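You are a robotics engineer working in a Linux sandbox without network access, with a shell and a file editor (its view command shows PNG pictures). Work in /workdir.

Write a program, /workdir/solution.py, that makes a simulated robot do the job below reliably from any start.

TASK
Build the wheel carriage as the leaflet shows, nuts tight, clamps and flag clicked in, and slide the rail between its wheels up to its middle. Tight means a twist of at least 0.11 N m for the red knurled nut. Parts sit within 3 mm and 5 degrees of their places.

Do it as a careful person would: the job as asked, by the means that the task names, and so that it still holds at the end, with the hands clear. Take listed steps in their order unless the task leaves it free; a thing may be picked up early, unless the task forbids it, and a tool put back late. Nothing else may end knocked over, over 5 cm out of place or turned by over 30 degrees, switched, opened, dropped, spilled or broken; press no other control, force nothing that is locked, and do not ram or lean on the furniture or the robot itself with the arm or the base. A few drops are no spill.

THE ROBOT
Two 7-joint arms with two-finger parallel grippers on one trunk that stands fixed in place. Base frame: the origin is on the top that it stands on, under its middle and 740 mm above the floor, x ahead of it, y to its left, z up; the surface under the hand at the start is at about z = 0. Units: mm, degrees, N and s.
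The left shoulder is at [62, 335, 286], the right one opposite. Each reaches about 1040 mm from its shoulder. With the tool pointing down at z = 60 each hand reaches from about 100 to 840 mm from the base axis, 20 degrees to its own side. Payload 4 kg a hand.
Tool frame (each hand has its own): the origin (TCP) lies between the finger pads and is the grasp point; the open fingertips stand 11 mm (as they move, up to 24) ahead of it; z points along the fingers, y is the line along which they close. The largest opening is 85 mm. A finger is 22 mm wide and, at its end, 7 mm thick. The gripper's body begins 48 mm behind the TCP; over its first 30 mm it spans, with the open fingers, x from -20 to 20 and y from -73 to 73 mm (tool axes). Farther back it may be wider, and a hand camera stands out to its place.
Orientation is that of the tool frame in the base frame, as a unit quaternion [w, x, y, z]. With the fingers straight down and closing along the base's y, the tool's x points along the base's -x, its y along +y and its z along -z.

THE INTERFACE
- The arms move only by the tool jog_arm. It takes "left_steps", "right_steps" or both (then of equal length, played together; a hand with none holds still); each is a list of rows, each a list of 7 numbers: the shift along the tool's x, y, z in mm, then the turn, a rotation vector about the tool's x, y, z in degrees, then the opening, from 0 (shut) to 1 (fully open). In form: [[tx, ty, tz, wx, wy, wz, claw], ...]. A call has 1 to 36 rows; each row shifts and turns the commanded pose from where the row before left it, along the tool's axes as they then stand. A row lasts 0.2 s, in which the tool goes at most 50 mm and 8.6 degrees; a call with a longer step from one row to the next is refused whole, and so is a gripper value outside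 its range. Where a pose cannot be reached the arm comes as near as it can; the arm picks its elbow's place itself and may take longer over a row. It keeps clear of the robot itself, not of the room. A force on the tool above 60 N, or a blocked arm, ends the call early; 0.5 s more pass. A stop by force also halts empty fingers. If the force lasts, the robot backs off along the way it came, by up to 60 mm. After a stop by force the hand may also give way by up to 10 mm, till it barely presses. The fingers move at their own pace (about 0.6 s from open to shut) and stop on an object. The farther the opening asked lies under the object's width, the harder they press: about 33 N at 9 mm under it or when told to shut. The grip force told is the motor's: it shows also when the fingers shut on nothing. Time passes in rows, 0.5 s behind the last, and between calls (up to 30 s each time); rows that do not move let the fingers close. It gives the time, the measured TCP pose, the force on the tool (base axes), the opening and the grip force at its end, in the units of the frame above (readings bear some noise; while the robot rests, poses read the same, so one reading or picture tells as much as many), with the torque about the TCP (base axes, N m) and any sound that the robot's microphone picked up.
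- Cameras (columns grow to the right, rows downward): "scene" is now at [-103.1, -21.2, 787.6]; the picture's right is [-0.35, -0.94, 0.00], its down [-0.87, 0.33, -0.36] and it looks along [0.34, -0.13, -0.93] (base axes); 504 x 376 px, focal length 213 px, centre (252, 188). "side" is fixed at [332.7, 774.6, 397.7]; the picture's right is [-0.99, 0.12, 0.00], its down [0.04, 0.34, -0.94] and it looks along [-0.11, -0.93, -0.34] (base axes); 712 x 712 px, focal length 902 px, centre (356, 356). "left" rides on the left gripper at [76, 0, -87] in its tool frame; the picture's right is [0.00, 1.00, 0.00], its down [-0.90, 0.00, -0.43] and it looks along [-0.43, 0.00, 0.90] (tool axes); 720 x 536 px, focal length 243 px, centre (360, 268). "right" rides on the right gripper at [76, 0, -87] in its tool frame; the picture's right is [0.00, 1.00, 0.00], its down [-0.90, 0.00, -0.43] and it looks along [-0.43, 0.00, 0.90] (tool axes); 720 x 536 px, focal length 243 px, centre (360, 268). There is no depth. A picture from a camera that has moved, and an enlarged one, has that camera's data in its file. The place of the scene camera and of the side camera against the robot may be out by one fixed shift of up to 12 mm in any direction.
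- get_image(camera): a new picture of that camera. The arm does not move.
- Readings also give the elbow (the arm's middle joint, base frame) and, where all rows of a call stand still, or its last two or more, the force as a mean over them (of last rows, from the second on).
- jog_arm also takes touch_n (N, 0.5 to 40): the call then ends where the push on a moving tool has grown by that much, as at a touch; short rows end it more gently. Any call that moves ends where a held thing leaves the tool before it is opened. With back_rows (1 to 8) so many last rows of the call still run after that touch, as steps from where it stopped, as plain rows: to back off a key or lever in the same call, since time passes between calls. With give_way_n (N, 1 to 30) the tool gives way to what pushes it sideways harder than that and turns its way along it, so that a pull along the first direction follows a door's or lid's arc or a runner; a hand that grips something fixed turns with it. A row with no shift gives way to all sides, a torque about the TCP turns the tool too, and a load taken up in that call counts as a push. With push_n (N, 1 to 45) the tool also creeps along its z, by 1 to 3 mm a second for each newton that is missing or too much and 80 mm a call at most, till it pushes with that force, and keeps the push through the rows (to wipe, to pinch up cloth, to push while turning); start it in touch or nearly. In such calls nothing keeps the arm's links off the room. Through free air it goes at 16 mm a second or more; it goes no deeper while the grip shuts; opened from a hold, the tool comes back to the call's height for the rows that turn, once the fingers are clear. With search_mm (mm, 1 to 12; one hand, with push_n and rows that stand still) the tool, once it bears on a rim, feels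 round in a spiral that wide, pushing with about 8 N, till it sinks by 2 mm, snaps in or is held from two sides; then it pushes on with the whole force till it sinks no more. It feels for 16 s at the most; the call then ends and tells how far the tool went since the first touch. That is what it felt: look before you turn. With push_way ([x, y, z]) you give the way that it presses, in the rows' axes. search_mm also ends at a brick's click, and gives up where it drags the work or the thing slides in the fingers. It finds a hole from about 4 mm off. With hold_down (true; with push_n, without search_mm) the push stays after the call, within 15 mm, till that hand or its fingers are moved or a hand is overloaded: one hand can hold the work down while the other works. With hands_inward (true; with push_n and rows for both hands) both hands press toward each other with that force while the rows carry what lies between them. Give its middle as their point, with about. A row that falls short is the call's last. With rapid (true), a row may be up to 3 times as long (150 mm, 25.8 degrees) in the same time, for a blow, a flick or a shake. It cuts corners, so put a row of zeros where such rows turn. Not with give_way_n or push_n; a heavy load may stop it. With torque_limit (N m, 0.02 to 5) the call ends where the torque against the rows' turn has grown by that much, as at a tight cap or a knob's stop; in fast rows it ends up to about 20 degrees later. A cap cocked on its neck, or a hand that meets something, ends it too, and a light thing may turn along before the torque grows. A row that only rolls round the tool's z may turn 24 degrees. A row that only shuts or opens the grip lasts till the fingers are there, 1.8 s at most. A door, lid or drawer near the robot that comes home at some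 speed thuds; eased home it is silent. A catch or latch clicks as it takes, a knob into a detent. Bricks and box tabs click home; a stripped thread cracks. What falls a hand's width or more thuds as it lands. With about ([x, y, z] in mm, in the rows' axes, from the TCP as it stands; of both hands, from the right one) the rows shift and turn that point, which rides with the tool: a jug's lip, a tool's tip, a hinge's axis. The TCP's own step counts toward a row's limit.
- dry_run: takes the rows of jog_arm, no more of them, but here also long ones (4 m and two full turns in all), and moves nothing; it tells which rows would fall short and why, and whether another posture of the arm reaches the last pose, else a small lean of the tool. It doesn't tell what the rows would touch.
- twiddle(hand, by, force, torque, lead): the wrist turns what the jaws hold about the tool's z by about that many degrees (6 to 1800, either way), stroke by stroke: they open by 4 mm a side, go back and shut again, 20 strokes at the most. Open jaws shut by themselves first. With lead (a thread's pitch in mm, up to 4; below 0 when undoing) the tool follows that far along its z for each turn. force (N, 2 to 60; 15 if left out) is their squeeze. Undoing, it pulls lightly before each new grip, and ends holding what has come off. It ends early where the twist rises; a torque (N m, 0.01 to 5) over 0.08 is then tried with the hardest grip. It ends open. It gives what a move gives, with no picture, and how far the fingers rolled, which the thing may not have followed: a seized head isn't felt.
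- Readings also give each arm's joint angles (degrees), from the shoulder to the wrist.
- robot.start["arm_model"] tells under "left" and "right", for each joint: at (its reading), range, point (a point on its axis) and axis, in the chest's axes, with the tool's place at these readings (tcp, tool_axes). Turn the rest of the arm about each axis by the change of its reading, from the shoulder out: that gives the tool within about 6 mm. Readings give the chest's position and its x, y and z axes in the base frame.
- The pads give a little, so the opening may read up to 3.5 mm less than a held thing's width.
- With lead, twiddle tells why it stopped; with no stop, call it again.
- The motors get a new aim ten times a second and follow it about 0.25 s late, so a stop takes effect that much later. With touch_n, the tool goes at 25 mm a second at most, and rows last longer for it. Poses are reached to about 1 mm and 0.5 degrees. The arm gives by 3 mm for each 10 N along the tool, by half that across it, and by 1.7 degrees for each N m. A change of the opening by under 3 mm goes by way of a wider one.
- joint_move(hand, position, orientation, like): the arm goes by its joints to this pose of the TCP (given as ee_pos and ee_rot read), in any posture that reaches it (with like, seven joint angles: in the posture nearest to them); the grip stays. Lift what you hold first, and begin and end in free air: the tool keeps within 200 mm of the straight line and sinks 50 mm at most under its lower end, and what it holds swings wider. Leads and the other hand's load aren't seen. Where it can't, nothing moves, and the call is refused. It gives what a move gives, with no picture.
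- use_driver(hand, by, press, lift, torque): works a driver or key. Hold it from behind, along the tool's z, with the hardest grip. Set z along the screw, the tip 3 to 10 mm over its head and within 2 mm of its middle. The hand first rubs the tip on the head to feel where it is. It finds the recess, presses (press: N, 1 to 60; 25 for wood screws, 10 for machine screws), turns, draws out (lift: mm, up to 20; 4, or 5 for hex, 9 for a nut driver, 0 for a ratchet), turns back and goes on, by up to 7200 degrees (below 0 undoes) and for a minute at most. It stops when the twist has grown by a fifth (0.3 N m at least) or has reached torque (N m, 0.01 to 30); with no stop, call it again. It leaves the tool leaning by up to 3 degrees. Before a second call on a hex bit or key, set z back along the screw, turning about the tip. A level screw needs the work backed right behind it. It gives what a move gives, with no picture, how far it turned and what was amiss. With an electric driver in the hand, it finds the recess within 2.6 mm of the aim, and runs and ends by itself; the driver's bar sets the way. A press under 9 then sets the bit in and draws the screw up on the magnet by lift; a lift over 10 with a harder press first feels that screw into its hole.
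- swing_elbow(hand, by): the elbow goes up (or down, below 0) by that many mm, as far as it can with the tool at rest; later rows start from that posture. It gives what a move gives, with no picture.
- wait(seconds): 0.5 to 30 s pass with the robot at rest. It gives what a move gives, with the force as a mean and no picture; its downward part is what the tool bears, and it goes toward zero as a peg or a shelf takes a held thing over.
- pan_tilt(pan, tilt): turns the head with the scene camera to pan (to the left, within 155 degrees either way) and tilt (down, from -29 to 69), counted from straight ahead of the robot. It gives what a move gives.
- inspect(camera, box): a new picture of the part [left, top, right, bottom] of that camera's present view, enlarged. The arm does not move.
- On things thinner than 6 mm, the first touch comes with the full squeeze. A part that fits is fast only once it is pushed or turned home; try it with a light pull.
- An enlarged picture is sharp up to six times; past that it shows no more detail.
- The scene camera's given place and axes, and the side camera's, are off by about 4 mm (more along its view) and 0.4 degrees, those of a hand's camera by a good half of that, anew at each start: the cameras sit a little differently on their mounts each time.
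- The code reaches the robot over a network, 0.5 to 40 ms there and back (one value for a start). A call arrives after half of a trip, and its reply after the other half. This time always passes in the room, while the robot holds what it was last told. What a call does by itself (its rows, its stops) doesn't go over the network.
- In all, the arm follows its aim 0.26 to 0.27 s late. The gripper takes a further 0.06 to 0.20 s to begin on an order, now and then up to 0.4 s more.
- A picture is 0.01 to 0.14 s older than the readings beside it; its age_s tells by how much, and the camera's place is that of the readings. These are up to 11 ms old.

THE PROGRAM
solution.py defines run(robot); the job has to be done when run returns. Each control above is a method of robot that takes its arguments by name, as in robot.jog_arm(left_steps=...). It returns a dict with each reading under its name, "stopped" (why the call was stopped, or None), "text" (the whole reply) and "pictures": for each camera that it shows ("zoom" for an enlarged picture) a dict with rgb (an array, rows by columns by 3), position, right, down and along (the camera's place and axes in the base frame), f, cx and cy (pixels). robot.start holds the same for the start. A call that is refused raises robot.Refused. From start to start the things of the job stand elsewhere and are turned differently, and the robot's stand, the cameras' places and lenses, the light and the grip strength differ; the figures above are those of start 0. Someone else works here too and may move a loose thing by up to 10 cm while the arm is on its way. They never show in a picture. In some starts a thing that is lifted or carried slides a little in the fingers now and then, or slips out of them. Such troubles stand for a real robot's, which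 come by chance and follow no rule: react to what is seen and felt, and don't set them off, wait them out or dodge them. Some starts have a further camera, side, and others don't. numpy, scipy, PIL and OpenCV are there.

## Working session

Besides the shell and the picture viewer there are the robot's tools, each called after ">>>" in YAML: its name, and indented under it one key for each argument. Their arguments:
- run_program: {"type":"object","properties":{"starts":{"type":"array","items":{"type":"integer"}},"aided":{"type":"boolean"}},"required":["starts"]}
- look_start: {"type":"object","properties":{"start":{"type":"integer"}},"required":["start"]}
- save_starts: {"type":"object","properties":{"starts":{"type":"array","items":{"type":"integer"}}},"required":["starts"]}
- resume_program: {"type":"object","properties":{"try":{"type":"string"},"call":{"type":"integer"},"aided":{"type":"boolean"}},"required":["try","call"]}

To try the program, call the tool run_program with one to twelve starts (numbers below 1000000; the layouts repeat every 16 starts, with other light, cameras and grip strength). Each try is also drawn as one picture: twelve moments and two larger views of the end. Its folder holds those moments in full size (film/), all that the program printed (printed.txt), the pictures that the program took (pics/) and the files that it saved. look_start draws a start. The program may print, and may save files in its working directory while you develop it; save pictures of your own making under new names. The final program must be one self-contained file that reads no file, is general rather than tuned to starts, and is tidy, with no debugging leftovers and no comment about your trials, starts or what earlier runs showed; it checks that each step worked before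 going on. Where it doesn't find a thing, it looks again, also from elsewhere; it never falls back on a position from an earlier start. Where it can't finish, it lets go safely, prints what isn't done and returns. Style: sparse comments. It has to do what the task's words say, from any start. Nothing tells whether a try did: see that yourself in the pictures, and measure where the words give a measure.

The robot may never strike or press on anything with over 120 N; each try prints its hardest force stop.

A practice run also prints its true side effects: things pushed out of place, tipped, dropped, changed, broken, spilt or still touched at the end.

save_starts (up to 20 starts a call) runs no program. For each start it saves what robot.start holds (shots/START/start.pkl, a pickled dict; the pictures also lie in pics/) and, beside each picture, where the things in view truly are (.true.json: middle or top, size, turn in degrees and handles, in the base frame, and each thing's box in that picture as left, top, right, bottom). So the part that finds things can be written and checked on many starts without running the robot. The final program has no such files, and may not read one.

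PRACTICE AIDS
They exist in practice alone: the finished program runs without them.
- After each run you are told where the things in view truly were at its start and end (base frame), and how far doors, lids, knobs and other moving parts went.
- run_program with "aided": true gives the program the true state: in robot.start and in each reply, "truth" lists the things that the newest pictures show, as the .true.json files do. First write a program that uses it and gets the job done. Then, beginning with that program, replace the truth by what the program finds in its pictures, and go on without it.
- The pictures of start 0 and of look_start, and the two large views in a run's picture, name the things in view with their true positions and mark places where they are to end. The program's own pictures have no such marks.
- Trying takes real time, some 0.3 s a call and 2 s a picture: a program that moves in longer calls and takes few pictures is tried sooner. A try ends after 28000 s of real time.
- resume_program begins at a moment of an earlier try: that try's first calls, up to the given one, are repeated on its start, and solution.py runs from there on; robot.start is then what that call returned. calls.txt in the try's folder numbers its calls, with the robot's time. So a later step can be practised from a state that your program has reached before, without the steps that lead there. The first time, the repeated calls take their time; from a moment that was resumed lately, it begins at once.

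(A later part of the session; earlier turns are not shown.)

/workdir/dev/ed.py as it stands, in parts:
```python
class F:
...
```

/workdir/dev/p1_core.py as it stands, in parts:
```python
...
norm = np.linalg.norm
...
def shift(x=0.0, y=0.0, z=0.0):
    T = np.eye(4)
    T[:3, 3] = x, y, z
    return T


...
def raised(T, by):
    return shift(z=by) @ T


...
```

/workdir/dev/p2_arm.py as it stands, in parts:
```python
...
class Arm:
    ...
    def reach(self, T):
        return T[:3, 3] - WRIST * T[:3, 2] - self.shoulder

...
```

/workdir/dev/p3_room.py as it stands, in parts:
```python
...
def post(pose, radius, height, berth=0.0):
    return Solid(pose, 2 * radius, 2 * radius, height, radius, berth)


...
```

```bash
cd /workdir && cat mk.sh dev/st.py dev/ed.py dev/lg.sh dev/drop.py dev/t_tilt.py dev/t_plan.py dev/trace.py dev/log.py
```

```text
#!/bin/bash
cd /workdir; cat dev/p[0-9]_*.py "$@" > solution.py; python3 -c "import ast;ast.parse(open('solution.py').read())"
exec(open('/workdir/dev/t_see.py').read().split("if __name__")[0]); exec(open('dev/fake.py').read())
def state(run, call):
    run=glob.glob('runs/*'+run)[0]; r=Fake(int(run.split('start')[1])%16); c=Builder(r)
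    class U(pickle.Unpickler):
        def persistent_load(s,p): return r if p[0]=='robot' else globals()[p[1]] if p[0]=='cls' else byname[p[1]]
    fresh=[a.__dict__ for a in c.arms]
    k,d=U(open(f'{run}/state{call}.pkl','rb')).load(); c.__dict__.update(d)
    for a,f in zip(c.arms,fresh): a.__dict__={**f,**a.__dict__}
    return c,fits(run)
class F:
    def __init__(self, n):
        import glob; self.p=glob.glob(f'/workdir/dev/{n}*.py')[0]; self.s=open(self.p).read()
    def __call__(self, a, b):
        assert self.s.count(a)==1,(a,self.s.count(a)); self.s=self.s.replace(a,b); open(self.p,'w').write(self.s)
    def between(self, a, b, new):
        i=self.s.index(a); j=self.s.index(b,i+1); self.s=self.s[:i]+new+self.s[j:]; open(self.p,'w').write(self.s)
#!/bin/bash
# lg.sh RUN FROM TO [all]
f=$(ls -d /workdir/runs/*$1)/log.txt
awk -v a=$2 -v b=$3 '{n=substr($1,2)+0; if(n>=a && n<=b) print}' $f | if [ -z "$4" ]; then grep -v " go \| lower to\| carriage v\| hold v\| best \| jump \| dry \|BACK OFF\|left the tool" | awk '/ scan v| scan jig v[0-9]* \[\]/{n++; if(n>2) next; print; next} {n=0; print}'; else cat; fi | cut -c1-${W:-170}

# dev: let go of held parts at random moments
import random as _rnd
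_D = {'cell': None, 'armed': None, 'rng': None, 'count': collections.Counter(), 'source': None}
_PROFILES = globals().get('_PROFILES', [{PLATE: 4, NUT: 1, FLAG: 2, CLAMP: 1, RAIL: 2}, {FLAG: 3, CLAMP: 2, RAIL: 4}])
_wrap(Builder, 'prepare', after=lambda c, r, s: _D.update(cell=c, rng=_rnd.Random(int(abs(c.jig[0, 3]) * 1e4)), n=_PROFILES[int(abs(c.jig[0, 3]) * 1e3) % len(_PROFILES)]))
def _choose(c):
    t, rng = c.held, _D['rng']
    if _D['count'][_N['step']] >= _D['n'].get(t.kind, 0) or t.tilt > 30: return None
    m, far = rng.random(), norm((c.source - c.arm.carriage)[:2, 3])
    if m < 0.15: return ('lift', c.source[2, 3] + rng.uniform(15, 45))
    if t.kind is RAIL: return ('time', rng.randint(8, 30)) if m < 0.45 else ('rail', rng.uniform(5, 155))
    if m < 0.45 and far > 100: return ('near', rng.uniform(80, far))
    if m < 0.75: return ('near', rng.uniform(25, 80))
    return ('low', rng.uniform(67, 85) if m < 0.9 else rng.uniform(54, 62))
_follow = Arm.follow
def _follow_drop(arm, poses, still=0, **options):
    c, poses = _D['cell'], list(poses)
    if c and c.held is not None and c.source is not _D['source']:
        _D['source'], _D['armed'], _D['rows'] = c.source, _choose(c), 0
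    if c and c.held is not None and _D['armed'] and poses and arm is c.arm and not set(options) - {'touch_n'}:
        mode, x = _D['armed']
        P = [moved(inv(arm.carriage), (T @ inv(c.held.hold))[:3, 3]) for T in poses]
        hit = [{'near': norm(p[:2]) < x and p[2] > 45, 'low': norm(p[:2]) < 40 and p[2] < x, 'lift': p[2] > x, 'time': _D['rows'] + k > x,
                'rail': abs(p[1]) < 6 and abs(p[0]) < x and p[2] < 26}[mode] for k, p in enumerate(P)]
        _D['rows'] += len(poses)
        if any(hit):
            k = hit.index(True)
            if k and (stop := _follow(arm, poses[:k], 0, **options)): return stop
            _D['armed'] = None; _D['count'][_N['step']] += 1
            log('DROP', c.held.kind.name, mode, P[k])
            opening = arm.opening; arm.opening = c.span + 7
            _follow(arm, poses[k:k + 1], 3); arm.opening = opening
            if mode in ('low', 'rail') and P[k][2] < 64 and c.held.kind in (NUT, CLAMP, FLAG, RAIL):
                arm.width = 0; arm.reply = dict(arm.reply, stopped='left')
            else: _follow(arm, [arm.aim], 3)
            arm.lose_aim()
            return 'the held thing left the tool'
    return _follow(arm, poses, still, **options)
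Arm.follow = _follow_drop
def _no_tighten(self, nut, bolt):
    self.arm.opening = 28; self.arm.line(raised(self.arm.aim, 40), 10)
Builder.tighten = _no_tighten
_screw = Builder.screw_on
def screw_on(c, bolt):
    if NUT in _D['n']: _screw(c, bolt)
Builder.screw_on = screw_on
_attempt = Builder.attempt
def _go_on(c, step, *a):
    r = _attempt(c, step, *a)
    if r and (len(a) == 2 and a[0] in (FLAG, CLAMP) or step.__name__ == 'screw_on'):
        print('FAILED', step.__name__, r); log('FAILED', r); _attempt(c, c.back_off); return None
    return r
Builder.attempt = _go_on
_wrap(Handler, 'scan_jig', after=lambda c, r, s, k, y: log('scan jig', _last(), [_th(t) for t in c.things if c.at_jig(t.middle, 30)]))
_wrap(Handler, 'regrip', after=lambda c, r, s, p: log('regrip', r, c.arm.width))
exec(open('/workdir/dev/st.py').read())
import time
for run,call,names in (('031_start17',419,(69,70)),('031_start15',332,(52,53)),('031_start0',362,(52,53))):
    c,F=state(run,call)
    vs=[loadv(f'runs/{run}/v{n:03d}.pkl') for n in names][::-1]
    near=[d for d in F if d['view']==f'v{names[1]:03d}'][0]['pose'][:3,3]
    t0=time.time(); t=locate(vs,PLATE,near,c.floors); print(t.middle,t.tilt,t.score,time.time()-t0)
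    c.things=[x for x in c.things if x.kind is not PLATE]+[t]
    seat=shift(0,0,46)
    place=Place([[raised(T, OVERHEAD - seat[2, 3]), T] for T in PLATE.copies(c.arm.carriage@seat)], c.carriage_solids(t, None), None)
    o=sorted(c.grasps(t,place),key=lambda o:o.price); print(len(o),[(round(x.price,1),x.grip.along,x.grip.lowest,x.arm.side) for x in o[:4]],time.time()-t0)
exec(open('/workdir/dev/h.py').read()); exec(open('dev/fake.py').read())
import time
for s in range(16):
    t0=time.time(); r=Fake(s); c=Cell(r); c.find_workplace()
    for a in c.arms: c.unfold(a); c.park(a)
    order = sorted(c.arms, key=lambda a: -norm(a.shoulder - c.jig[:3,3])); c.arm=order[1]; out=[]
    try:
        for arm in order:
            outward = bearing(c.jig[:3, 3] - arm.shoulder)
            for yaw, distance, aside in ((110, 135, 60), (35, 110, 15), (-35, 135, 60), (-110, 110, 15)):
                out.append(int(c.view_from(c.jig[:3, 3] + 20 * UP, distance, outward + arm.sign * -yaw, aside, [arm])))
        for u, v in ((-230,-110),(-230,110),(0,110),(230,110),(230,-110),(0,-110)):
            out.append(c.arm.side[0] if c.view_from(moved(c.jig,[u,v,0]),230) else '-')
        c.park(c.arm)
    except Trouble as e: out.append(str(e))
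    g=min(gaps(c.furniture,[shift()],r.k[x].links(q))[0] for x,q in r.trail)
    print(s,''.join(map(str,out)),round(r.t),'lifts',r.lifts,getattr(r,'jumps',0),'link gap',round(g),[round(bearing(a.reach(a.aim))) for a in c.arms],round(time.time()-t0,1))

# dev tracing
def _wrap(cls, name, before=None, after=None):
    f = getattr(cls, name)
    def g(self, *a, **k):
        s = before(self, *a, **k) if before else None
        r = f(self, *a, **k)
        if after: after(self, r, s, *a, **k)
        return r
    setattr(cls, name, g)
def _last(): return f"v{_N['pic']:03d}"
def _th(t): return f"{t.kind.name.split()[-1]} {t.middle} tilt {t.tilt:.0f} yaw {bearing(t.pose[:2,0]):.0f} sc {t.score:.2f}"
def _note(**k):
    with open('fits.pkl', 'ab') as f: _pk.dump(dict(view=_last(), **k), f)
_wrap(Handler, 'scan', after=lambda c, r, s, *a: log('scan', _last(), [len(c.known(k)) for k in KINDS]))
_wrap(Handler, 'examine', after=lambda c, r, s, t: (log('examine', _last(), r, _th(t)), _note(what='examine', kind=t.kind.name, pose=t.pose, ok=r)))
def _best(c, r, s, options):
    if r is None or r.hold is not None or r.part is not None:
        log('best', None if r is None else f"{r.arm.side} price {r.price:.1f} {ps(r.poses[-1])} open {r.opening}", 'of', len(options))
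_wrap(Cell, 'take_best', after=_best)
def _hold(t): return f"{moved(inv(t.hold), t.kind.middle)} r {rotvec(inv(t.hold) @ turn(x=180))}"
_wrap(Handler, 'pick', after=lambda c, r, s, t, o: log('picked', _last(), t.kind.name, 'w', c.grasped, c.arm.width, 'hold', _hold(t)))
def _ch(c, r, s, view):
    t = c.held; d = view.tool @ inv(t.hold) @ s @ inv(view.tool); p = moved(view.tool @ inv(s), t.kind.middle)
    log('hold', _last(), 'moved', (moved(d, p) - p) @ turn(z=bearing(view.tool[:2,1]))[:3,:3], f'{norm(rotvec(d)):.1f}deg', 'w', c.arm.width, 'shares', _S[:], 'pres %.2f' % presence(view, t.kind, view.tool @ inv(t.hold)))
    _note(what='hold', kind=t.kind.name, pose=view.tool @ inv(t.hold), old=view.tool @ inv(s))
_S = []
_fe = fit_edges
def fit_edges(*a, **k):
    r = _fe(*a, **k); _S.append(round(float(r[1]), 2)); return r
_wrap(Handler, 'check_hold', lambda c, v: (_S.clear(), c.held.hold)[1], _ch)
def _mc(c, r, s, view, by_plate):
    d = inv(s) @ c.arm.carriage; log('carriage', _last(), d[:2,3], f'{bearing(d[:2,0]):.1f}deg', _S[:]); _note(what='carriage', pose=c.arm.carriage, old=s, tops=list(c.tops), plate=by_plate)
_wrap(Builder, 'measure_carriage', lambda c, *a: (_S.clear(), c.arm.carriage)[1], _mc)
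_wrap(Handler, 'lower', after=lambda c, r, s, pose, pace, force: log(f'lower to {pose[2,3]:.1f} f{force}: +{r:.1f}', 'side', (c.held.pose-pose)[:2,3], 'F', np.array(c.arm.reply.get(c.arm.side + '_ft_force')), 'STOP' if c.arm.reply['stopped'] else ''))
_wrap(Cell, 'calibrate', after=lambda c, r, s, a: log('calibrate', a.side, r, c.jig[:2,3], a.camera_error, 'bias', a.bias))
_wrap(Arm, 'jump', after=lambda a, r, s, T: log('jump', a.side, r, s, a.joints.round()), before=lambda a, T: a.joints.round())
_wrap(Arm, 'swing_elbow', after=lambda a, r, s: log('SWING', a.side, a.joints.round()))
_wrap(Handler, 'back_off', before=lambda c: log('BACK OFF'))
_init = Trouble.__init__
def _ti(self, *a): _init(self, *a); log('TROUBLE', *a); _T.append(str(a[0])[-44:])
Trouble.__init__ = _ti; _T = []
_wrap(Builder, 'attempt', before=lambda c, step, *a: log('=====', step.__name__, *[getattr(x, 'name', x) for x in a if not isinstance(x, Arm)], f"real {_time.time()-_N['t0']:.0f}"))
def _save(c, step, *a):
    r = [x.reply for x in c.arms]
    for x in c.arms: x.reply = {'stopped': None}
    class P(_pk.Pickler):
        def persistent_id(self, o):
            if isinstance(o, Kind): return ('kind', o.name)
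            if isinstance(o, Spy): return ('robot', 0)
            if isinstance(o, type) and o.__name__ in ('Arm', 'Thing', 'Solid', 'Grip'): return ('cls', o.__name__)
    with open(f"state{_N['call']}.pkl", 'wb') as f: P(f).dump((_N['step'], c.__dict__))
    _N['step'] += 1
    for x, y in zip(c.arms, r): x.reply = y
_N['step'] = 0
_wrap(Builder, 'attempt', before=_save)
_run = run
def run(robot):
    try: _run(Spy(robot))
    except Exception:
        log(_tb.format_exc()); print(_tb.format_exc()[-500:])
    print(_N['call'], 'calls', round(_N['t']), 's; real', round(_time.time()-_N['t0']), _T[:8])
_wrap(Builder, 'has_caught', lambda c: _S.clear(), lambda c, r, s: log('caught', _last(), r, _S[:]))
_wrap(Builder, 'see_rail', after=lambda c, r, s: log('see rail', _last(), moved(inv(c.arm.carriage) @ r, RAIL.middle), rotvec(inv(c.arm.carriage) @ r), _S[-3:], 'C-jig', (inv(c.jig) @ c.arm.carriage)[:2, 3], round(wrap(bearing((inv(c.jig) @ c.arm.carriage)[:2, 0]), 180), 1)))
_wrap(Builder, 'check_rail', lambda c: c.held.hold, lambda c, r, s: log('rail hold', _last(), (s @ inv(c.held.hold))[:3, 3], rotvec(s @ inv(c.held.hold))))

# dev logging
import pickle as _pk, time as _time, os as _os, traceback as _tb
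np.set_printoptions(precision=1, suppress=True, linewidth=200)
_LOG = open('log.txt', 'w', buffering=1)
_N = {'call': 0, 'pic': 0, 't': 0.0, 't0': _time.time()}
def log(*a):
    print(f"[{_N['call']} {_N['t']:.0f}s]", *a, file=_LOG)
def keep(name, view, **more):
    d = {k: v for k, v in view.__dict__.items() if k not in ('maps', 'rgb')}
    d['jpg'] = cv2.imencode('.png', view.rgb[..., ::-1])[1]; d.update(more)
    _pk.dump(d, open(name + '.pkl', 'wb'))
class Spy:
    def __init__(self, robot):
        self._r = robot; self.truth = None
    def __getattr__(self, name):
        f = getattr(self._r, name)
        if name in ('start', 'Refused'): return f
        def call(**k):
            _N['call'] += 1
            try: r = f(**k)
            except Exception as e:
                log('REFUSED', name, str(e)[:200]); raise
            _N['t'] = r.get('time_s', _N['t'])
            if r.get('truth'): self.truth = r['truth']['things'] if isinstance(r['truth'], dict) else r['truth']
            t = r['text']
            if name == 'dry_run':
                if 'would fall short' in t: log('dry', list(k)[0], t[:260].replace('\n', ' '))
            else:
                extra = [l for l in t.split('\n') if l and not l.startswith(('left_', 'right_', 'chest', 'head', 'time_s', 'left joints', 'right joints'))]
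                extra = [l for l in extra if "row's line" not in l]
                if extra and name not in ('inspect', 'get_image'): log(name, ' | '.join(extra)[:300])
            return r
        return call
def _traced(cls, name, after):
    f = getattr(cls, name)
    def g(self, *a, **k):
        r = f(self, *a, **k); after(self, r, *a, **k); return r
    setattr(cls, name, g)
def _pic(arm, view, *a, **k):
    _N['pic'] += 1; keep(f"v{_N['pic']:03d}", view, truth=arm.robot.truth, width=arm.width, side=arm.side, call=_N['call']); view.name = f"v{_N['pic']:03d}"
_traced(Arm, 'picture', _pic)
def ps(T):
    s, y = swing_and_yaw(T); return f"{T[:3,3]} yaw {y:.0f} swing {norm(s):.0f}"
def _go(cell, r, goal, then=(), arm=None):
    a = arm or cell.arm
    log('go', a.side, ps(goal), r, 'off', a.pose[:3,3]-goal[:3,3], 'J', a.joints.round().astype(int))
_traced(Cell, 'go', _go)
```

```bash
cd /workdir && grep -n "TROUBLE\|SWING\|jump\| go " runs/032_start10/log.txt | tail -60 | cut -c1-200; echo; grep -n "SWING\|jump" runs/032_start9/log.txt | head -30 | cut -c1-200
```

```text
683:[912 1144s] go right [ 406.  -469.3   80.2] yaw -45 swing 0 True off [-0.4 -0.4 -0. ] J [ -9  29  18 119 -16  34  -7]
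687:[920 1155s] TROUBLE the right arm was stopped on its way: the held thing left the tool
688:[920 1155s] TROUBLE the belt clamp slipped out of the fingers
690:[925 1161s] go right [ 334. -311.  230.] yaw -60 swing 0 True off [-0.3 -0.8 -0.3] J [ 24   0  21 122   0  58 -63]
692:[928 1163s] go right [ 340.2 -378.1   96.5] yaw -60 swing 0 True off [-1.1 -1.  -1. ] J [  8  20  24 134 -16  29 -32]
693:[931 1167s] go right [ 340.8 -378.    96.5] yaw -150 swing 0 True off [ 0.1  0.5 -0.2] J [  28   24   49  134  -34   35 -102]
695:[934 1174s] jump right True [  46.   10.   64.  126.  -11.   51. -125.] [  -9.    6.    1.  124.   -0.   49. -140.]
696:[937 1176s] go right [ 338.2 -380.3   73.1] yaw -147 swing 0 True off [-0.1  0.1  0.3] J [ -10   23    1  135   -1   22 -135]
699:[944 1184s] go right [ 428.9 -447.2   49.9] yaw -132 swing 0 True off [-0.3 -0.  -0.3] J [ -21   34   -4  117    5   29 -119]
703:[950 1191s] go right [ 431.  -445.6   96.5] yaw -120 swing 0 True off [-0.3  0.2 -0.2] J [ -22   28   -7  115    6   37 -108]
704:[955 1200s] jump right True [-55.  28. -53. 106.  26.  59.   2.] [-18.  19.  -0. 107.   0.  54.  29.]
705:[957 1204s] go right [ 430.8 -444.9   96.5] yaw 120 swing 0 True off [-0.4 -0.3  0.5] J [-36  31 -25 114  20  39 118]
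707:[962 1215s] go right [ 402.6 -476.    62.8] yaw -132 swing 45 True off [ 0.7 -0.5  0.9] J [-56  44   3 123 -64  52 -16]
710:[969 1225s] go right [ 420.1 -406.4   52.7] yaw -135 swing 45 True off [ 0.1 -0.1 -0.2] J [  39   68   56   92  -17   72 -118]
714:[975 1236s] jump right True [  42.   54.   64.   89.   -8.   85. -114.] [  10.   41.    2.   88.   24.   90. -151.]
715:[977 1239s] go right [ 406.6 -420.7   99.9] yaw -150 swing 0 True off [-0.3  0.1  0.2] J [ -17   25   -3  120    3   35 -138]
716:[982 1248s] jump right True [-54.  23. -52. 112.  23.  56. -20.] [-15.  15.   0. 113.  -0.  52.   4.]
717:[984 1253s] go right [ 406.5 -420.5   99.9] yaw 120 swing 0 True off [-0.4  0.2  0.1] J [-36  28 -28 119  22  38 113]
719:[988 1257s] go right [ 406.3 -420.5   80.4] yaw 45 swing 0 True off [ 0.3 -0.1 -0.4] J [-20  28  -6 121   6  32  54]
722:[995 1268s] go right [ 276.8 -161.7  121. ] yaw -45 swing 0 True off [ 0.2 -0.  -0.2] J [ 60  15  27 134 -12  34 -68]
727:[1000 1273s] TROUBLE the belt clamp slipped out of the fingers
729:[1005 1279s] go right [ 277.6 -120.7  170. ] yaw -60 swing 0 True off [ 0.4 -0.   0.2] J [ 75  12  37 125 -10  46 -92]
731:[1008 1282s] jump right True [ 76.   9.  37. 123.  -7.  50. -94.] [  44.    8.    0.  122.   -0.   50. -103.]
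732:[1010 1284s] go right [ 260.1 -140.2  128. ] yaw -60 swing 0 True off [-0.1  0.2 -0.2] J [  44   13    0  132    0   35 -103]
733:[1015 1294s] jump right True [ -6.  10. -50. 124.  10.  50.  72.] [ 38.   6.  -0. 124.   0.  49.  83.]
734:[1017 1297s] go right [ 290.1 -157.5  128. ] yaw -180 swing 0 True off [ 0.3  0.1 -0.6] J [ 30  15  -7 130   3  36 140]
736:[1021 1303s] go right [ 277.  -162.2  187.4] yaw 138 swing 0 True off [0.5 0.3 0.2] J [ 35   5  -2 126   0  48 100]
739:[1028 1314s] go right [ 277.7 -162.   125.8] yaw 134 swing 0 True off [ 0.  -0.3  0.4] J [ 36  14  -1 132   0  34  97]
755:[1051 1372s] go right [408.2 -54.4 140. ] yaw 150 swing 0 True off [ 1.1  0.2 -1. ] J [ 32  30  -8 101   5  49 107]
757:[1055 1374s] go right [455.9 -93.5  73.2] yaw 141 swing 0 True off [ 0.1 -0.4  0.5] J [ 27  38  -5 101   5  42 106]
760:[1062 1384s] go right [ 457.6 -324.1   76. ] yaw 135 swing 0 True off [ 0.1 -0.6 -1. ] J [ -3  32  -4 114   4  35 131]
768:[1070 1399s] TROUBLE the slotted rail slipped out of the fingers
771:[1080 1420s] go right [252.9 -18.3  50.4] yaw 135 swing 0 True off [ 2.1  0.  -1.1] J [ 50  33 -10 121  11  27  67]
775:[1086 1427s] go right [209.   25.7 140.1] yaw 150 swing 0 True off [-1.1  0.5 -0.4] J [ 54  24 -19 112  11  45  72]
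776:[1089 1430s] go right [210.2  24.5 140. ] yaw -150 swing 0 True off [-0.3 -0.3  0. ] J [ 42  27 -34 112  21  47 122]
778:[1093 1434s] go right [255.  -18.6  73.2] yaw 135 swing 0 True off [-0.3  0.1 -0. ] J [ 50  30 -10 119   9  32  68]
781:[1099 1443s] TROUBLE the slotted rail slipped out of the fingers
783:[1103 1450s] go right [244.7   6.1 230. ] yaw 150 swing 0 True off [-0.4 -1.   0.8] J [ 47  16 -18 104   6  61  83]
785:[1106 1452s] go right [210.7  24.1 140. ] yaw 150 swing 0 True off [0.  0.2 0. ] J [ 53  24 -18 112  10  45  74]
786:[1109 1455s] go right [210.4  23.5 140. ] yaw -150 swing 0 True off [ 0.5  0.4 -0.1] J [ 42  27 -33 112  20  47 124]
788:[1113 1459s] go right [254.9 -19.5  73.2] yaw 135 swing 0 True off [-0.2 -0.4  0.1] J [ 51  30  -9 120   8  31  69]
791:[1120 1469s] go right [ 458.1 -324.6   76.1] yaw 135 swing 0 True off [ 0.  -0.5  0.9] J [ -5  32  -7 114   6  35 128]
797:[1126 1477s] TROUBLE the slotted rail slipped out of the fingers
800:[1136 1494s] go right [253.4 -18.8  50.5] yaw 135 swing 0 True off [-0.   0.4 -0.3] J [ 49  33 -12 121  13  27  64]
804:[1142 1501s] go right [209.4  25.1 140.2] yaw 120 swing 0 True off [1.4 0.3 0.4] J [ 58  24 -11 112   5  45  48]
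805:[1145 1505s] go right [211.5  23.1 140. ] yaw -150 swing 0 True off [ 1.3 -0.7  0.5] J [ 41  27 -34 111  20  48 124]
807:[1149 1509s] go right [255.  -21.   73.2] yaw 135 swing 0 True off [ 0.5 -0.4  0.5] J [ 50  30 -10 120   9  31  68]
810:[1156 1519s] go right [ 458.3 -324.7   77. ] yaw 135 swing 0 True off [-0.7 -0.8  0.6] J [ -5  32  -7 114   7  35 128]
817:[1163 1530s] TROUBLE the slotted rail slipped out of the fingers
820:[1173 1548s] go right [253.6 -18.9  51.4] yaw 135 swing 0 True off [-1.1  0.3  0.7] J [ 48  33 -13 121  14  27  64]
824:[1179 1556s] go right [208.4  25.6 141.2] yaw 150 swing 0 True off [ 0.8 -0.   0.7] J [ 51  24 -20 112  11  45  73]
825:[1182 1559s] go right [209.6  23.5 140. ] yaw -150 swing 0 True off [ 0.3 -0.6  0.7] J [ 40  27 -36 112  21  47 123]
827:[1185 1564s] jump right True [ 38.  23. -39. 107.  17.  56. 126.] [ 64.  18.  -4. 108.   1.  54. 142.]
828:[1188 1567s] go right [254.  -19.5  73.2] yaw 135 swing 0 True off [ 0.5 -0.1 -0.3] J [ 68  30  13 120 -12  31  90]
831:[1195 1578s] go right [ 458.1 -324.5   76.7] yaw 135 swing 0 True off [-0.5  0.1 -0.3] J [ 12  32  16 114 -15  36 148]
840:[1209 1604s] go right [ 306.6 -172.4  190. ] yaw 45 swing 0 True off [ 1.1 -1.1 -0.7] J [ 71   8  44 124  -8  50  24]
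841:[1212 1607s] jump right True [ 71.   8.  44. 124.  -8.  50.  24.] [ 32.   7.   0. 123.  -0.  50.  14.]
842:[1214 1612s] go right [ 306.6 -172.4  190. ] yaw -105 swing 0 True off [ 0.1  0.1 -0.2] J [  45    7   14  124   -2   49 -134]
848:[1221 1624s] jump right True [ 38. -45.  37. 110.  26. 107. -85.] [-68. -18.   0. 109.   0.  89. -16.]
849:[1223 1626s] go right [  99.9 -556.5  400. ] yaw -80 swing 0 True off [-0.4 -0.7 -0.7] J [-68 -12   9 100   2  92  -3]

3:[4 7s] jump right True [-50. -13.  22. 100.   5.  92.  -8.] [-77. -11.   3. 100.   0.  92.  -0.]
5:[8 15s] jump left True [ 69. -13.  18. 100.   4.  92.  -7.] [ 47. -12.   2. 100.   0.  92.  -0.]
12:[24 37s] jump left True [ 75. -14.  22. 100.   5.  92.  -8.] [ 46. -12.   2. 100.   0.  92.   0.]
36:[67 101s] jump right True [ 19. -36.  46. 101.  26. 104. -52.] [-77. -12.   2. 100.   1.  92.  -1.]
238:[380 499s] jump right True [  32.   16.  -48.  110.   13.   61. -146.] [  70.   10.   -2.  110.    1.   60. -132.]
241:[386 511s] jump right True [ 58.   2. -35. 123.   3.  66. 114.] [ 74.   2. -20. 124.   3.  67. 115.]
265:[425 567s] jump right True [-29.  -6.  37. 127.   4.  58.  93.] [-62.  -4.   6. 126.   1.  58.  97.]
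268:[430 573s] jump right True [-102.   14.   46.  124.   -4.   71.  152.] [-136.   12.    6.  123.    2.   70.  141.]
270:[433 577s] SWING right [-159.   -2.   38.  127.   10.   59.  130.]
272:[436 579s] SWING right [-162.   -1.   41.  125.    8.   58.  132.]
274:[439 581s] SWING right [-164.    0.   45.  123.    5.   58.  134.]
276:[440 582s] SWING right [-164.    0.   45.  123.    5.   58.  134.]
278:[441 583s] SWING right [-164.    0.   45.  123.    5.   58.  134.]
280:[442 584s] SWING right [-164.    0.   45.  123.    5.   58.  134.]
283:[443 584s] SWING right [-164.    0.   45.  123.    5.   58.  134.]
287:[447 589s] SWING right [-157.   -5.   60.  124.    5.   58.   34.]
289:[450 592s] SWING right [-159.  -13.   52.  122.   11.   66.   18.]
291:[451 593s] SWING right [-159.  -13.   52.  122.   11.   66.   18.]
293:[452 594s] SWING right [-159.  -13.   52.  122.   11.   66.   18.]
295:[453 595s] SWING right [-159.  -13.   52.  122.   11.   66.   18.]
297:[454 597s] SWING right [-159.  -13.   52.  122.   11.   66.   18.]
299:[455 598s] SWING right [-159.  -13.   52.  122.   11.   66.   18.]
302:[456 599s] SWING right [-159.  -13.   52.  122.   11.   66.   18.]
305:[457 600s] SWING right [-159.  -13.   52.  122.   11.   66.   18.]
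308:[458 601s] SWING right [-159.  -13.   52.  122.   11.   66.   18.]
310:[459 602s] SWING right [-159.  -13.   52.  122.   11.   66.   18.]
312:[460 603s] SWING right [-159.  -13.   52.  122.   11.   66.   18.]
314:[461 605s] SWING right [-159.  -13.   52.  122.   11.   66.   18.]
316:[462 606s] SWING right [-159.  -13.   52.  122.   11.   66.   18.]
318:[463 607s] SWING right [-159.  -13.   52.  122.   11.   66.   18.]
```

```bash
cd /workdir && cat dev/fake.py; cat dev/h.py; cat dev/t_see.py
```

```text
"""kinematic stand-in for offline planning tests"""
class Fake:
    class Refused(Exception): pass
    def __init__(self, s):
        self.start = pickle.load(open(f'/workdir/shots/{s}/start.pkl','rb')); self.t=0; self.lifts=0
        self.k = {x: Arm(self, x) for x in ('left','right')}
        self.q = {x: self.k[x].joints for x in self.k}; self.T = {x: self.k[x].pose for x in self.k}; self.w={x:85. for x in self.k}; self.trail=[]
    def reply(self, text=''):
        r = dict(stopped=None, text=text, time_s=self.t)
        for x in self.k:
            a,b,c,w = Rotation.from_matrix(self.T[x][:3,:3]).as_quat()
            r.update({x+'_ee_pos': self.T[x][:3,3], x+'_ee_rot': [w,a,b,c], x+'_ft_force':[0,0,0], x+'_torque':[0,0,0], x+'_grip_width': self.w[x], x+'_joint angles': self.q[x]})
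        return r
    def play(self, k, real):
        x = 'left' if 'left_steps' in k else 'right'; a=self.k[x]; T,q=self.T[x],self.q[x]; bad=False
        for r in k[x+'_steps']:
            G = T@shift(*r[:3])@turn(*r[3:6])
            if real: assert norm(r[:3])<=50 and norm(r[3:6])<=8.6, r
            for P in a.steps(T,G): q=a.track(q,P)
            T=G; bad |= a.leeway(q)<0 or norm(a.chain(q)[2][:3,3]-T[:3,3])>3
            if real: self.trail.append((x,q)); self.t+=.2; self.w[x]=r[6]*85
        if real: self.T[x],self.q[x]=T,q; self.t+=.5
        return self.reply(('out of reach' if real else 'would fall short') if bad else '')
    def jog_arm(self, **k): return self.play(k, True)
    def dry_run(self, **k): return self.play(k, False)
    def swing_elbow(self, hand, by):
        a=self.k[hand]; self.q[hand]=a.track(a.track((a.posture(self.T[hand])[0]+self.q[hand])/2, self.T[hand]),self.T[hand]); self.t+=2; self.lifts+=1; return self.reply()
    def joint_move(self, hand, position, orientation, like):
        w,x,y,z=orientation; T=shift(*position); T[:3,:3]=Rotation.from_quat([x,y,z,w]).as_matrix(); a=self.k[hand]
        self.jumps=getattr(self,'jumps',0)+1
        self.T[hand]=T; self.q[hand]=a.track(np.array(like),T); self.t+=4; return self.reply()
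"""dev helpers: exec the parts, load views, draw."""
import glob, pickle, sys, os
import numpy as np
os.chdir('/workdir')
for _f in sorted(glob.glob('dev/p[0-9]_*.py')): exec(compile(open(_f).read(), _f, 'exec'), globals())
sys.path.insert(0, '/workdir')
from mont import mont
from PIL import Image, ImageDraw
np.set_printoptions(precision=2, suppress=True, linewidth=200)
def loadv(f, err=None):
    d = pickle.load(open(f, 'rb'))
    if 'jpg' in d: d['rgb'] = cv2.imdecode(d.pop('jpg'), 1)[..., ::-1].copy()
    if 'told' in d:
        v = View.__new__(View); v.__dict__.update(d); v.maps = {}; v.erased = False
        if err is not None: v.correct(np.array(err, float))
        return v
    return View(d, None if err is None else np.array(err, float))
def draw(view, T=None, shape=(), covers=(), gamma=0.7, pts=None, col=(0,255,0)):
    im = (255*(view.rgb/255.)**gamma).astype(np.uint8).copy()
    for solids, cue in shape:
        p, n = outline(view, T, solids, covers)
        if len(p):
            for u in view.project(moved(T, p)): cv2.circle(im, (int(u[0]), int(u[1])), 0, col, -1)
    if pts is not None:
        for u in view.project(np.array(pts, float).reshape(-1,3)): cv2.circle(im, (int(u[0]), int(u[1])), 2, (255,0,255), -1)
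    return Image.fromarray(im)
def tri(obs):
    A=np.zeros((3,3));b=np.zeros(3)
    for v,uv in obs:
        d=unit(v.camera[:3,:3]@np.r_[(np.array(uv)-v.centre)/v.f,1]);M=np.eye(3)-np.outer(d,d);A+=M;b+=M@v.eye
    return np.linalg.solve(A,b)
E0=[0.65,1.81,0.77,-0.11,-0.06,0.17]
exec(open('/workdir/dev/h.py').read())
byname={k.name:k for k in KINDS}
def fits(run):
    out=[]
    with open(run+'/fits.pkl','rb') as f:
        while True:
            try: out.append(pickle.load(f))
            except EOFError: return out
def show(run,name,F=None,crop=None):
    v=loadv(f'{run}/{name}.pkl'); im=draw(v,gamma=.7)
    for d in (F or fits(run)):
        if d['view']!=name: continue
        v2=View.__new__(View); v2.__dict__.update(v.__dict__); v2.rgb=np.array(im)
        if d['what']=='carriage': im=draw(v2,raised(d['pose'],DECK) if d['plate'] else d['pose'],[(PLATE.solids,0),(PLATE.marks[0][1],0)] if d['plate'] else [(bolt_shapes(d['tops']),0)],gamma=1,col=(255,0,255))
        else:
            k=byname[d['kind']]; im=draw(v2,d['pose'],[(k.solids,0)]+facing([v],k,d['pose']),gamma=1)
    return im
if __name__=='__main__':
    ims=[];lab=[]
    for a in sys.argv[3:]:
        if ':' in a: run,a=a.split(':'); run=glob.glob('runs/*'+run)[0] if '_' in run else sorted(glob.glob('runs/*start'+run))[-1]
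        ims.append(show(run,f'v{int(a):03d}')); lab.append(run[5:]+' '+a)
    mont(ims,'v/a.png',int(sys.argv[1]),float(sys.argv[2]),labels=lab)
```

```bash
cd /workdir && grep -n "no way" runs/032_start10/log.txt | head -3;  n=$(grep -n "no way" runs/032_start10/log.txt | head -1 | cut -d: -f1); sed -n "$((n-30)),$((n+12))p" runs/032_start10/log.txt | cut -c1-220
```

```text
275:[452 581s] REFUSED joint_move it found no way there; nothing moved
277:[454 582s] REFUSED joint_move it found no way there; nothing moved
282:[457 583s] REFUSED joint_move it found no way there; nothing moved
[419 549s] go left [ 480.3 -325.   159.1] yaw -30 swing 38 True off [ 0.2  0.5 -0.4] J [ 57  49   0  71   2  22 -29]
[420 549s] scan v073 [1, 0, 0, 3, 2, 0, 0, 0]
[422 552s] go left [ 655.1 -204.9  191.9] yaw -30 swing 25 True off [-0.5  0.7 -0.1] J [ 41  58  -3  39   3  58 -13]
[423 552s] scan v074 [1, 0, 0, 3, 2, 0, 0, 1]
[425 554s] go left [ 563.2 -259.3  102. ] yaw -30 swing 25 True off [ 0.3 -0.1 -0. ] J [ 49  58  -2  55   3  42 -21]
[426 554s] examine v075 False flag [ 587.9 -288.2   20.4] tilt 0 yaw 126 sc 0.59
[428 556s] go left [ 537.4 -217.8  216.8] yaw -60 swing 12 True off [ 0.1  0.8 -0.2] J [46 56 -9 34  8 78  9]
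[429 556s] scan v076 [1, 0, 0, 3, 2, 0, 0, 0]
[431 560s] go left [ 352.9 -466.1  156.9] yaw -60 swing 38 True off [-0.1 -0.5 -0.2] J [ 68  59  -6  49   8  34 -14]
[432 560s] scan v077 [1, 0, 0, 3, 2, 0, 0, 0]
[434 563s] go left [ 229.  -342.7  218.8] yaw -120 swing 12 True off [-0.   0.2 -0.1] J [ 68  51 -20  48  17  72  37]
[435 563s] scan v078 [1, 0, 0, 3, 2, 0, 0, 0]
[436 563s] dry left_steps left hand would fall short: row 9, 10, 11, 12, 17, 18, 19 (row 9: the arm would meet the other arm; short by 17.0 mm and 2.0 degrees; another posture of the arm reaches the last pose)
[437 563s] dry left_steps left hand would fall short: row 9, 10, 11, 12, 17, 18, 19 (row 9: the arm would meet the other arm; short by 17.0 mm and 2.0 degrees; another posture of the arm reaches the last pose)
[438 563s] dry left_steps left hand would fall short: row 9, 10, 11, 12, 17, 18, 19 (row 9: the arm would meet the other arm; short by 17.0 mm and 2.0 degrees; another posture of the arm reaches the last pose)
[438 563s] go left [  91.3 -193.2  220.8] yaw -150 swing 12 False off [ 137.6 -149.4   -2.1] J [ 68  51 -20  48  17  72  37]
[439 563s] dry left_steps left hand would fall short: row 12, 13, 14, 15, 16, 17, 18 (row 12: the arm would meet the other arm; short by 9.0 mm and 3.0 degrees; another posture of the arm reaches the last pose)
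[440 563s] dry left_steps left hand would fall short: row 12, 13, 14, 15, 16, 17, 18 (row 12: the arm would meet the other arm; short by 9.0 mm and 3.0 degrees; another posture of the arm reaches the last pose)
[441 563s] dry left_steps left hand would fall short: row 12, 13, 14, 15, 16, 17, 18 (row 12: the arm would meet the other arm; short by 9.0 mm and 3.0 degrees; another posture of the arm reaches the last pose)
[441 563s] go left [  22.  -193.2  220.9] yaw -30 swing 12 False off [ 206.9 -149.4   -2.2] J [ 68  51 -20  48  17  72  37]
[442 563s] dry left_steps left hand would fall short: row 13, 14, 15, 16, 17, 18, 19, 20, 21, 22, 24, 25, 26, 27, 28, 29, 30, 31, 32 (row 13: the arm would meet the other arm; short by 4.0 mm and 2.0 degrees; another pos
[443 563s] dry left_steps left hand would fall short: row 13, 14, 15, 16, 17, 18, 19, 20, 21, 22, 24, 25, 26, 27, 28, 29, 30, 31, 32 (row 13: the arm would meet the other arm; short by 4.0 mm and 2.0 degrees; another pos
[444 563s] dry left_steps left hand would fall short: row 13, 14, 15, 16, 17, 18, 19, 20, 21, 22, 24, 25, 26, 27, 28, 29, 30, 31, 32 (row 13: the arm would meet the other arm; short by 4.0 mm and 2.0 degrees; another pos
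[444 563s] go left [  91.6 -181.5  216.8] yaw 150 swing 25 False off [ 137.3 -161.     1.8] J [ 68  51 -20  48  17  72  37]
[446 570s] go left [  57.  -127.1  191.5] yaw -90 swing 25 True off [ 0.5  0.4 -0.8] J [ 74  16 -20 120  16  21 -16]
[447 570s] scan v079 [1, 0, 0, 3, 2, 0, 0, 0]
[447 570s] go left [-187.3  -66.7  229.4] yaw -60 swing 12 False off [244.7 -60.  -38.6] J [ 74  16 -20 120  16  21 -16]
[447 570s] go left [-132.4 -120.9  224.7] yaw 150 swing 12 False off [189.8  -5.8 -33.9] J [ 74  16 -20 120  16  21 -16]
[449 580s] go left [-206.8 -100.6  221.1] yaw 0 swing 12 True off [ 0.9 -0.  -0.1] J [  96   53  -62   65   38   96 -149]
[450 580s] scan v080 [1, 0, 0, 3, 2, 0, 0, 0]
[452 581s] REFUSED joint_move it found no way there; nothing moved
[452 581s] jump left False [  96.   53.  -62.   65.   38.   96. -149.] [  96.   53.  -62.   65.   38.   96. -149.]
[454 582s] REFUSED joint_move it found no way there; nothing moved
[454 582s] jump left False [  97.   51.  -67.   58.   40.  105. -149.] [  97.   51.  -67.   58.   40.  105. -149.]
[455 582s] swing_elbow left hand out of reach, approached as far as the arm can: row 1
[455 582s] SWING left [  97.   51.  -67.   57.   40.  105. -149.]
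[455 582s] go left [ -9.3 130.7 230. ] yaw -30 swing 0 False off [-197.2 -231.2   50.3] J [  97   51  -67   57   40  105 -149]
[457 583s] REFUSED joint_move it found no way there; nothing moved
[457 583s] jump left False [  97.   51.  -67.   57.   40.  105. -149.] [  97.   51.  -67.   57.   40.  105. -149.]
[459 584s] REFUSED joint_move it found no way there; nothing moved
[459 584s] jump left False [  97.   51.  -67.   57.   40.  105. -149.] [  97.   51.  -67.   57.   40.  105. -149.]
[460 585s] swing_elbow left hand out of reach, approached as far as the arm can: row 1
[460 585s] SWING left [  97.   51.  -67.   57.   40.  105. -149.]
```

```bash
cd /workdir && cat > /tmp/e.py <<'E'
exec(open('dev/ed.py').read())
f=F('p2')
f("""FULL_OPENING = 85.0
""","""FULL_OPENING = 85.0
MAST = np.array([-100.0, 0.0])
""")
f("""        return joints, min(distance - 246, 725 - distance, norm(reach[:2]) - 125, 165 - abs(azimuth), 113 - abs(j6), 165 - abs(j7))
""","""        mast = norm(np.linspace(0, 1, 9)[:, None] * reach[:2] + self.shoulder[:2] - MAST, axis=1).min()
        return joints, min(distance - 246, 725 - distance, norm(reach[:2]) - 125, mast - 130, 138 - abs(azimuth), 113 - abs(j6), 165 - abs(j7))
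""")
f=F('p3')
f("post(shift(-100, 0, 400), 40, 450, 15)","post(shift(*MAST, 400), 40, 450, 15)")
f=F('p6')
f("""            picks, backs = [], (90, 60, 40, 20, 0) if cramped else (35, 0)
            paths = [[shift(*-back * (T @ hold)[:3, 2]) @ raised(T, 12) for back in backs] + [T] for T in poses]
""","""            picks, backs = [], (90, 60, 40, 20, 0) if cramped else (35, 0)
            paths = [[shift(*-back * (T @ hold)[:3, 2]) @ raised(T, 12 + 6 * cramped) for back in backs] + [T] for T in poses]
""")
E
python3 /tmp/e.py && python3 dev/t_plan.py; W=200 dev/lg.sh 032_start6 470 620 | head -60
```

```text
0 11111111------ 113 lifts 0 11 link gap 40 [-80, 80] 1.6
1 11111111------ 107 lifts 0 10 link gap 40 [-80, 80] 1.5
2 11111111------ 117 lifts 0 11 link gap 40 [-80, 80] 1.7
3 11111111------ 70 lifts 0 5 link gap 40 [-80, -25] 1.3
4 11111111------ 76 lifts 0 6 link gap 40 [-80, -25] 1.3
5 11111111------ 114 lifts 0 11 link gap 40 [-80, 80] 1.6
6 11111111------ 70 lifts 0 5 link gap 40 [-80, -25] 1.3
7 11111111------ 75 lifts 0 6 link gap 40 [-80, -25] 1.3
8 11111111------ 122 lifts 0 12 link gap 40 [-80, 80] 1.6
9 11111111------ 66 lifts 0 4 link gap 36 [-80, -45] 1.3
10 11111111------ 77 lifts 0 6 link gap 40 [-80, -25] 1.4
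11 11111111------ 117 lifts 0 11 link gap 40 [-80, 80] 1.5
12 11111111------ 77 lifts 0 6 link gap 40 [-80, -25] 1.4
13 11111111------ 108 lifts 0 9 link gap 40 [-80, 80] 1.6
14 11111111------ 104 lifts 0 9 link gap 40 [-80, 80] 1.6
15 11111111------ 83 lifts 0 7 link gap 40 [25, 80] 1.4
[484 655s] ===== screw_on 1 real 830
[487 657s] scan jig v082 []
[490 659s] scan v083 [1, 0, 0, 1, 2, 0, 0, 1]
[514 684s] examine v091 True nut [ 229.3 -444.4    6. ] tilt 0 yaw 0 sc 2.52
[521 697s] picked v092 red knurled nut w 18.0 18.0 hold [-7.3  0.  20.8] r [ -0.  -22.7   0. ]
[523 699s] DROP red knurled nut near [ 22.3 -14.5  87.8]
[524 700s] jog_arm heard: thud
[525 702s] TROUBLE the red knurled nut slipped out of the fingers
[530 706s] scan jig v093 []
[533 709s] scan v094 [1, 0, 0, 0, 2, 0, 0, 1]
[562 739s] examine v103 True nut [ 188.3 -505.6    9. ] tilt 90 yaw -165 sc 2.19
[562 739s] TROUBLE the red knurled nut cannot be reached
[569 750s] scan jig v104 []
[572 753s] scan v105 [1, 0, 0, 1, 2, 0, 0, 1]
[603 796s] examine v114 True nut [ 188.2 -505.5    9.8] tilt 90 yaw 147 sc 2.16
[603 796s] TROUBLE the red knurled nut cannot be reached
[610 807s] scan jig v115 []
[613 809s] scan v116 [1, 0, 0, 1, 2, 0, 0, 1]
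```

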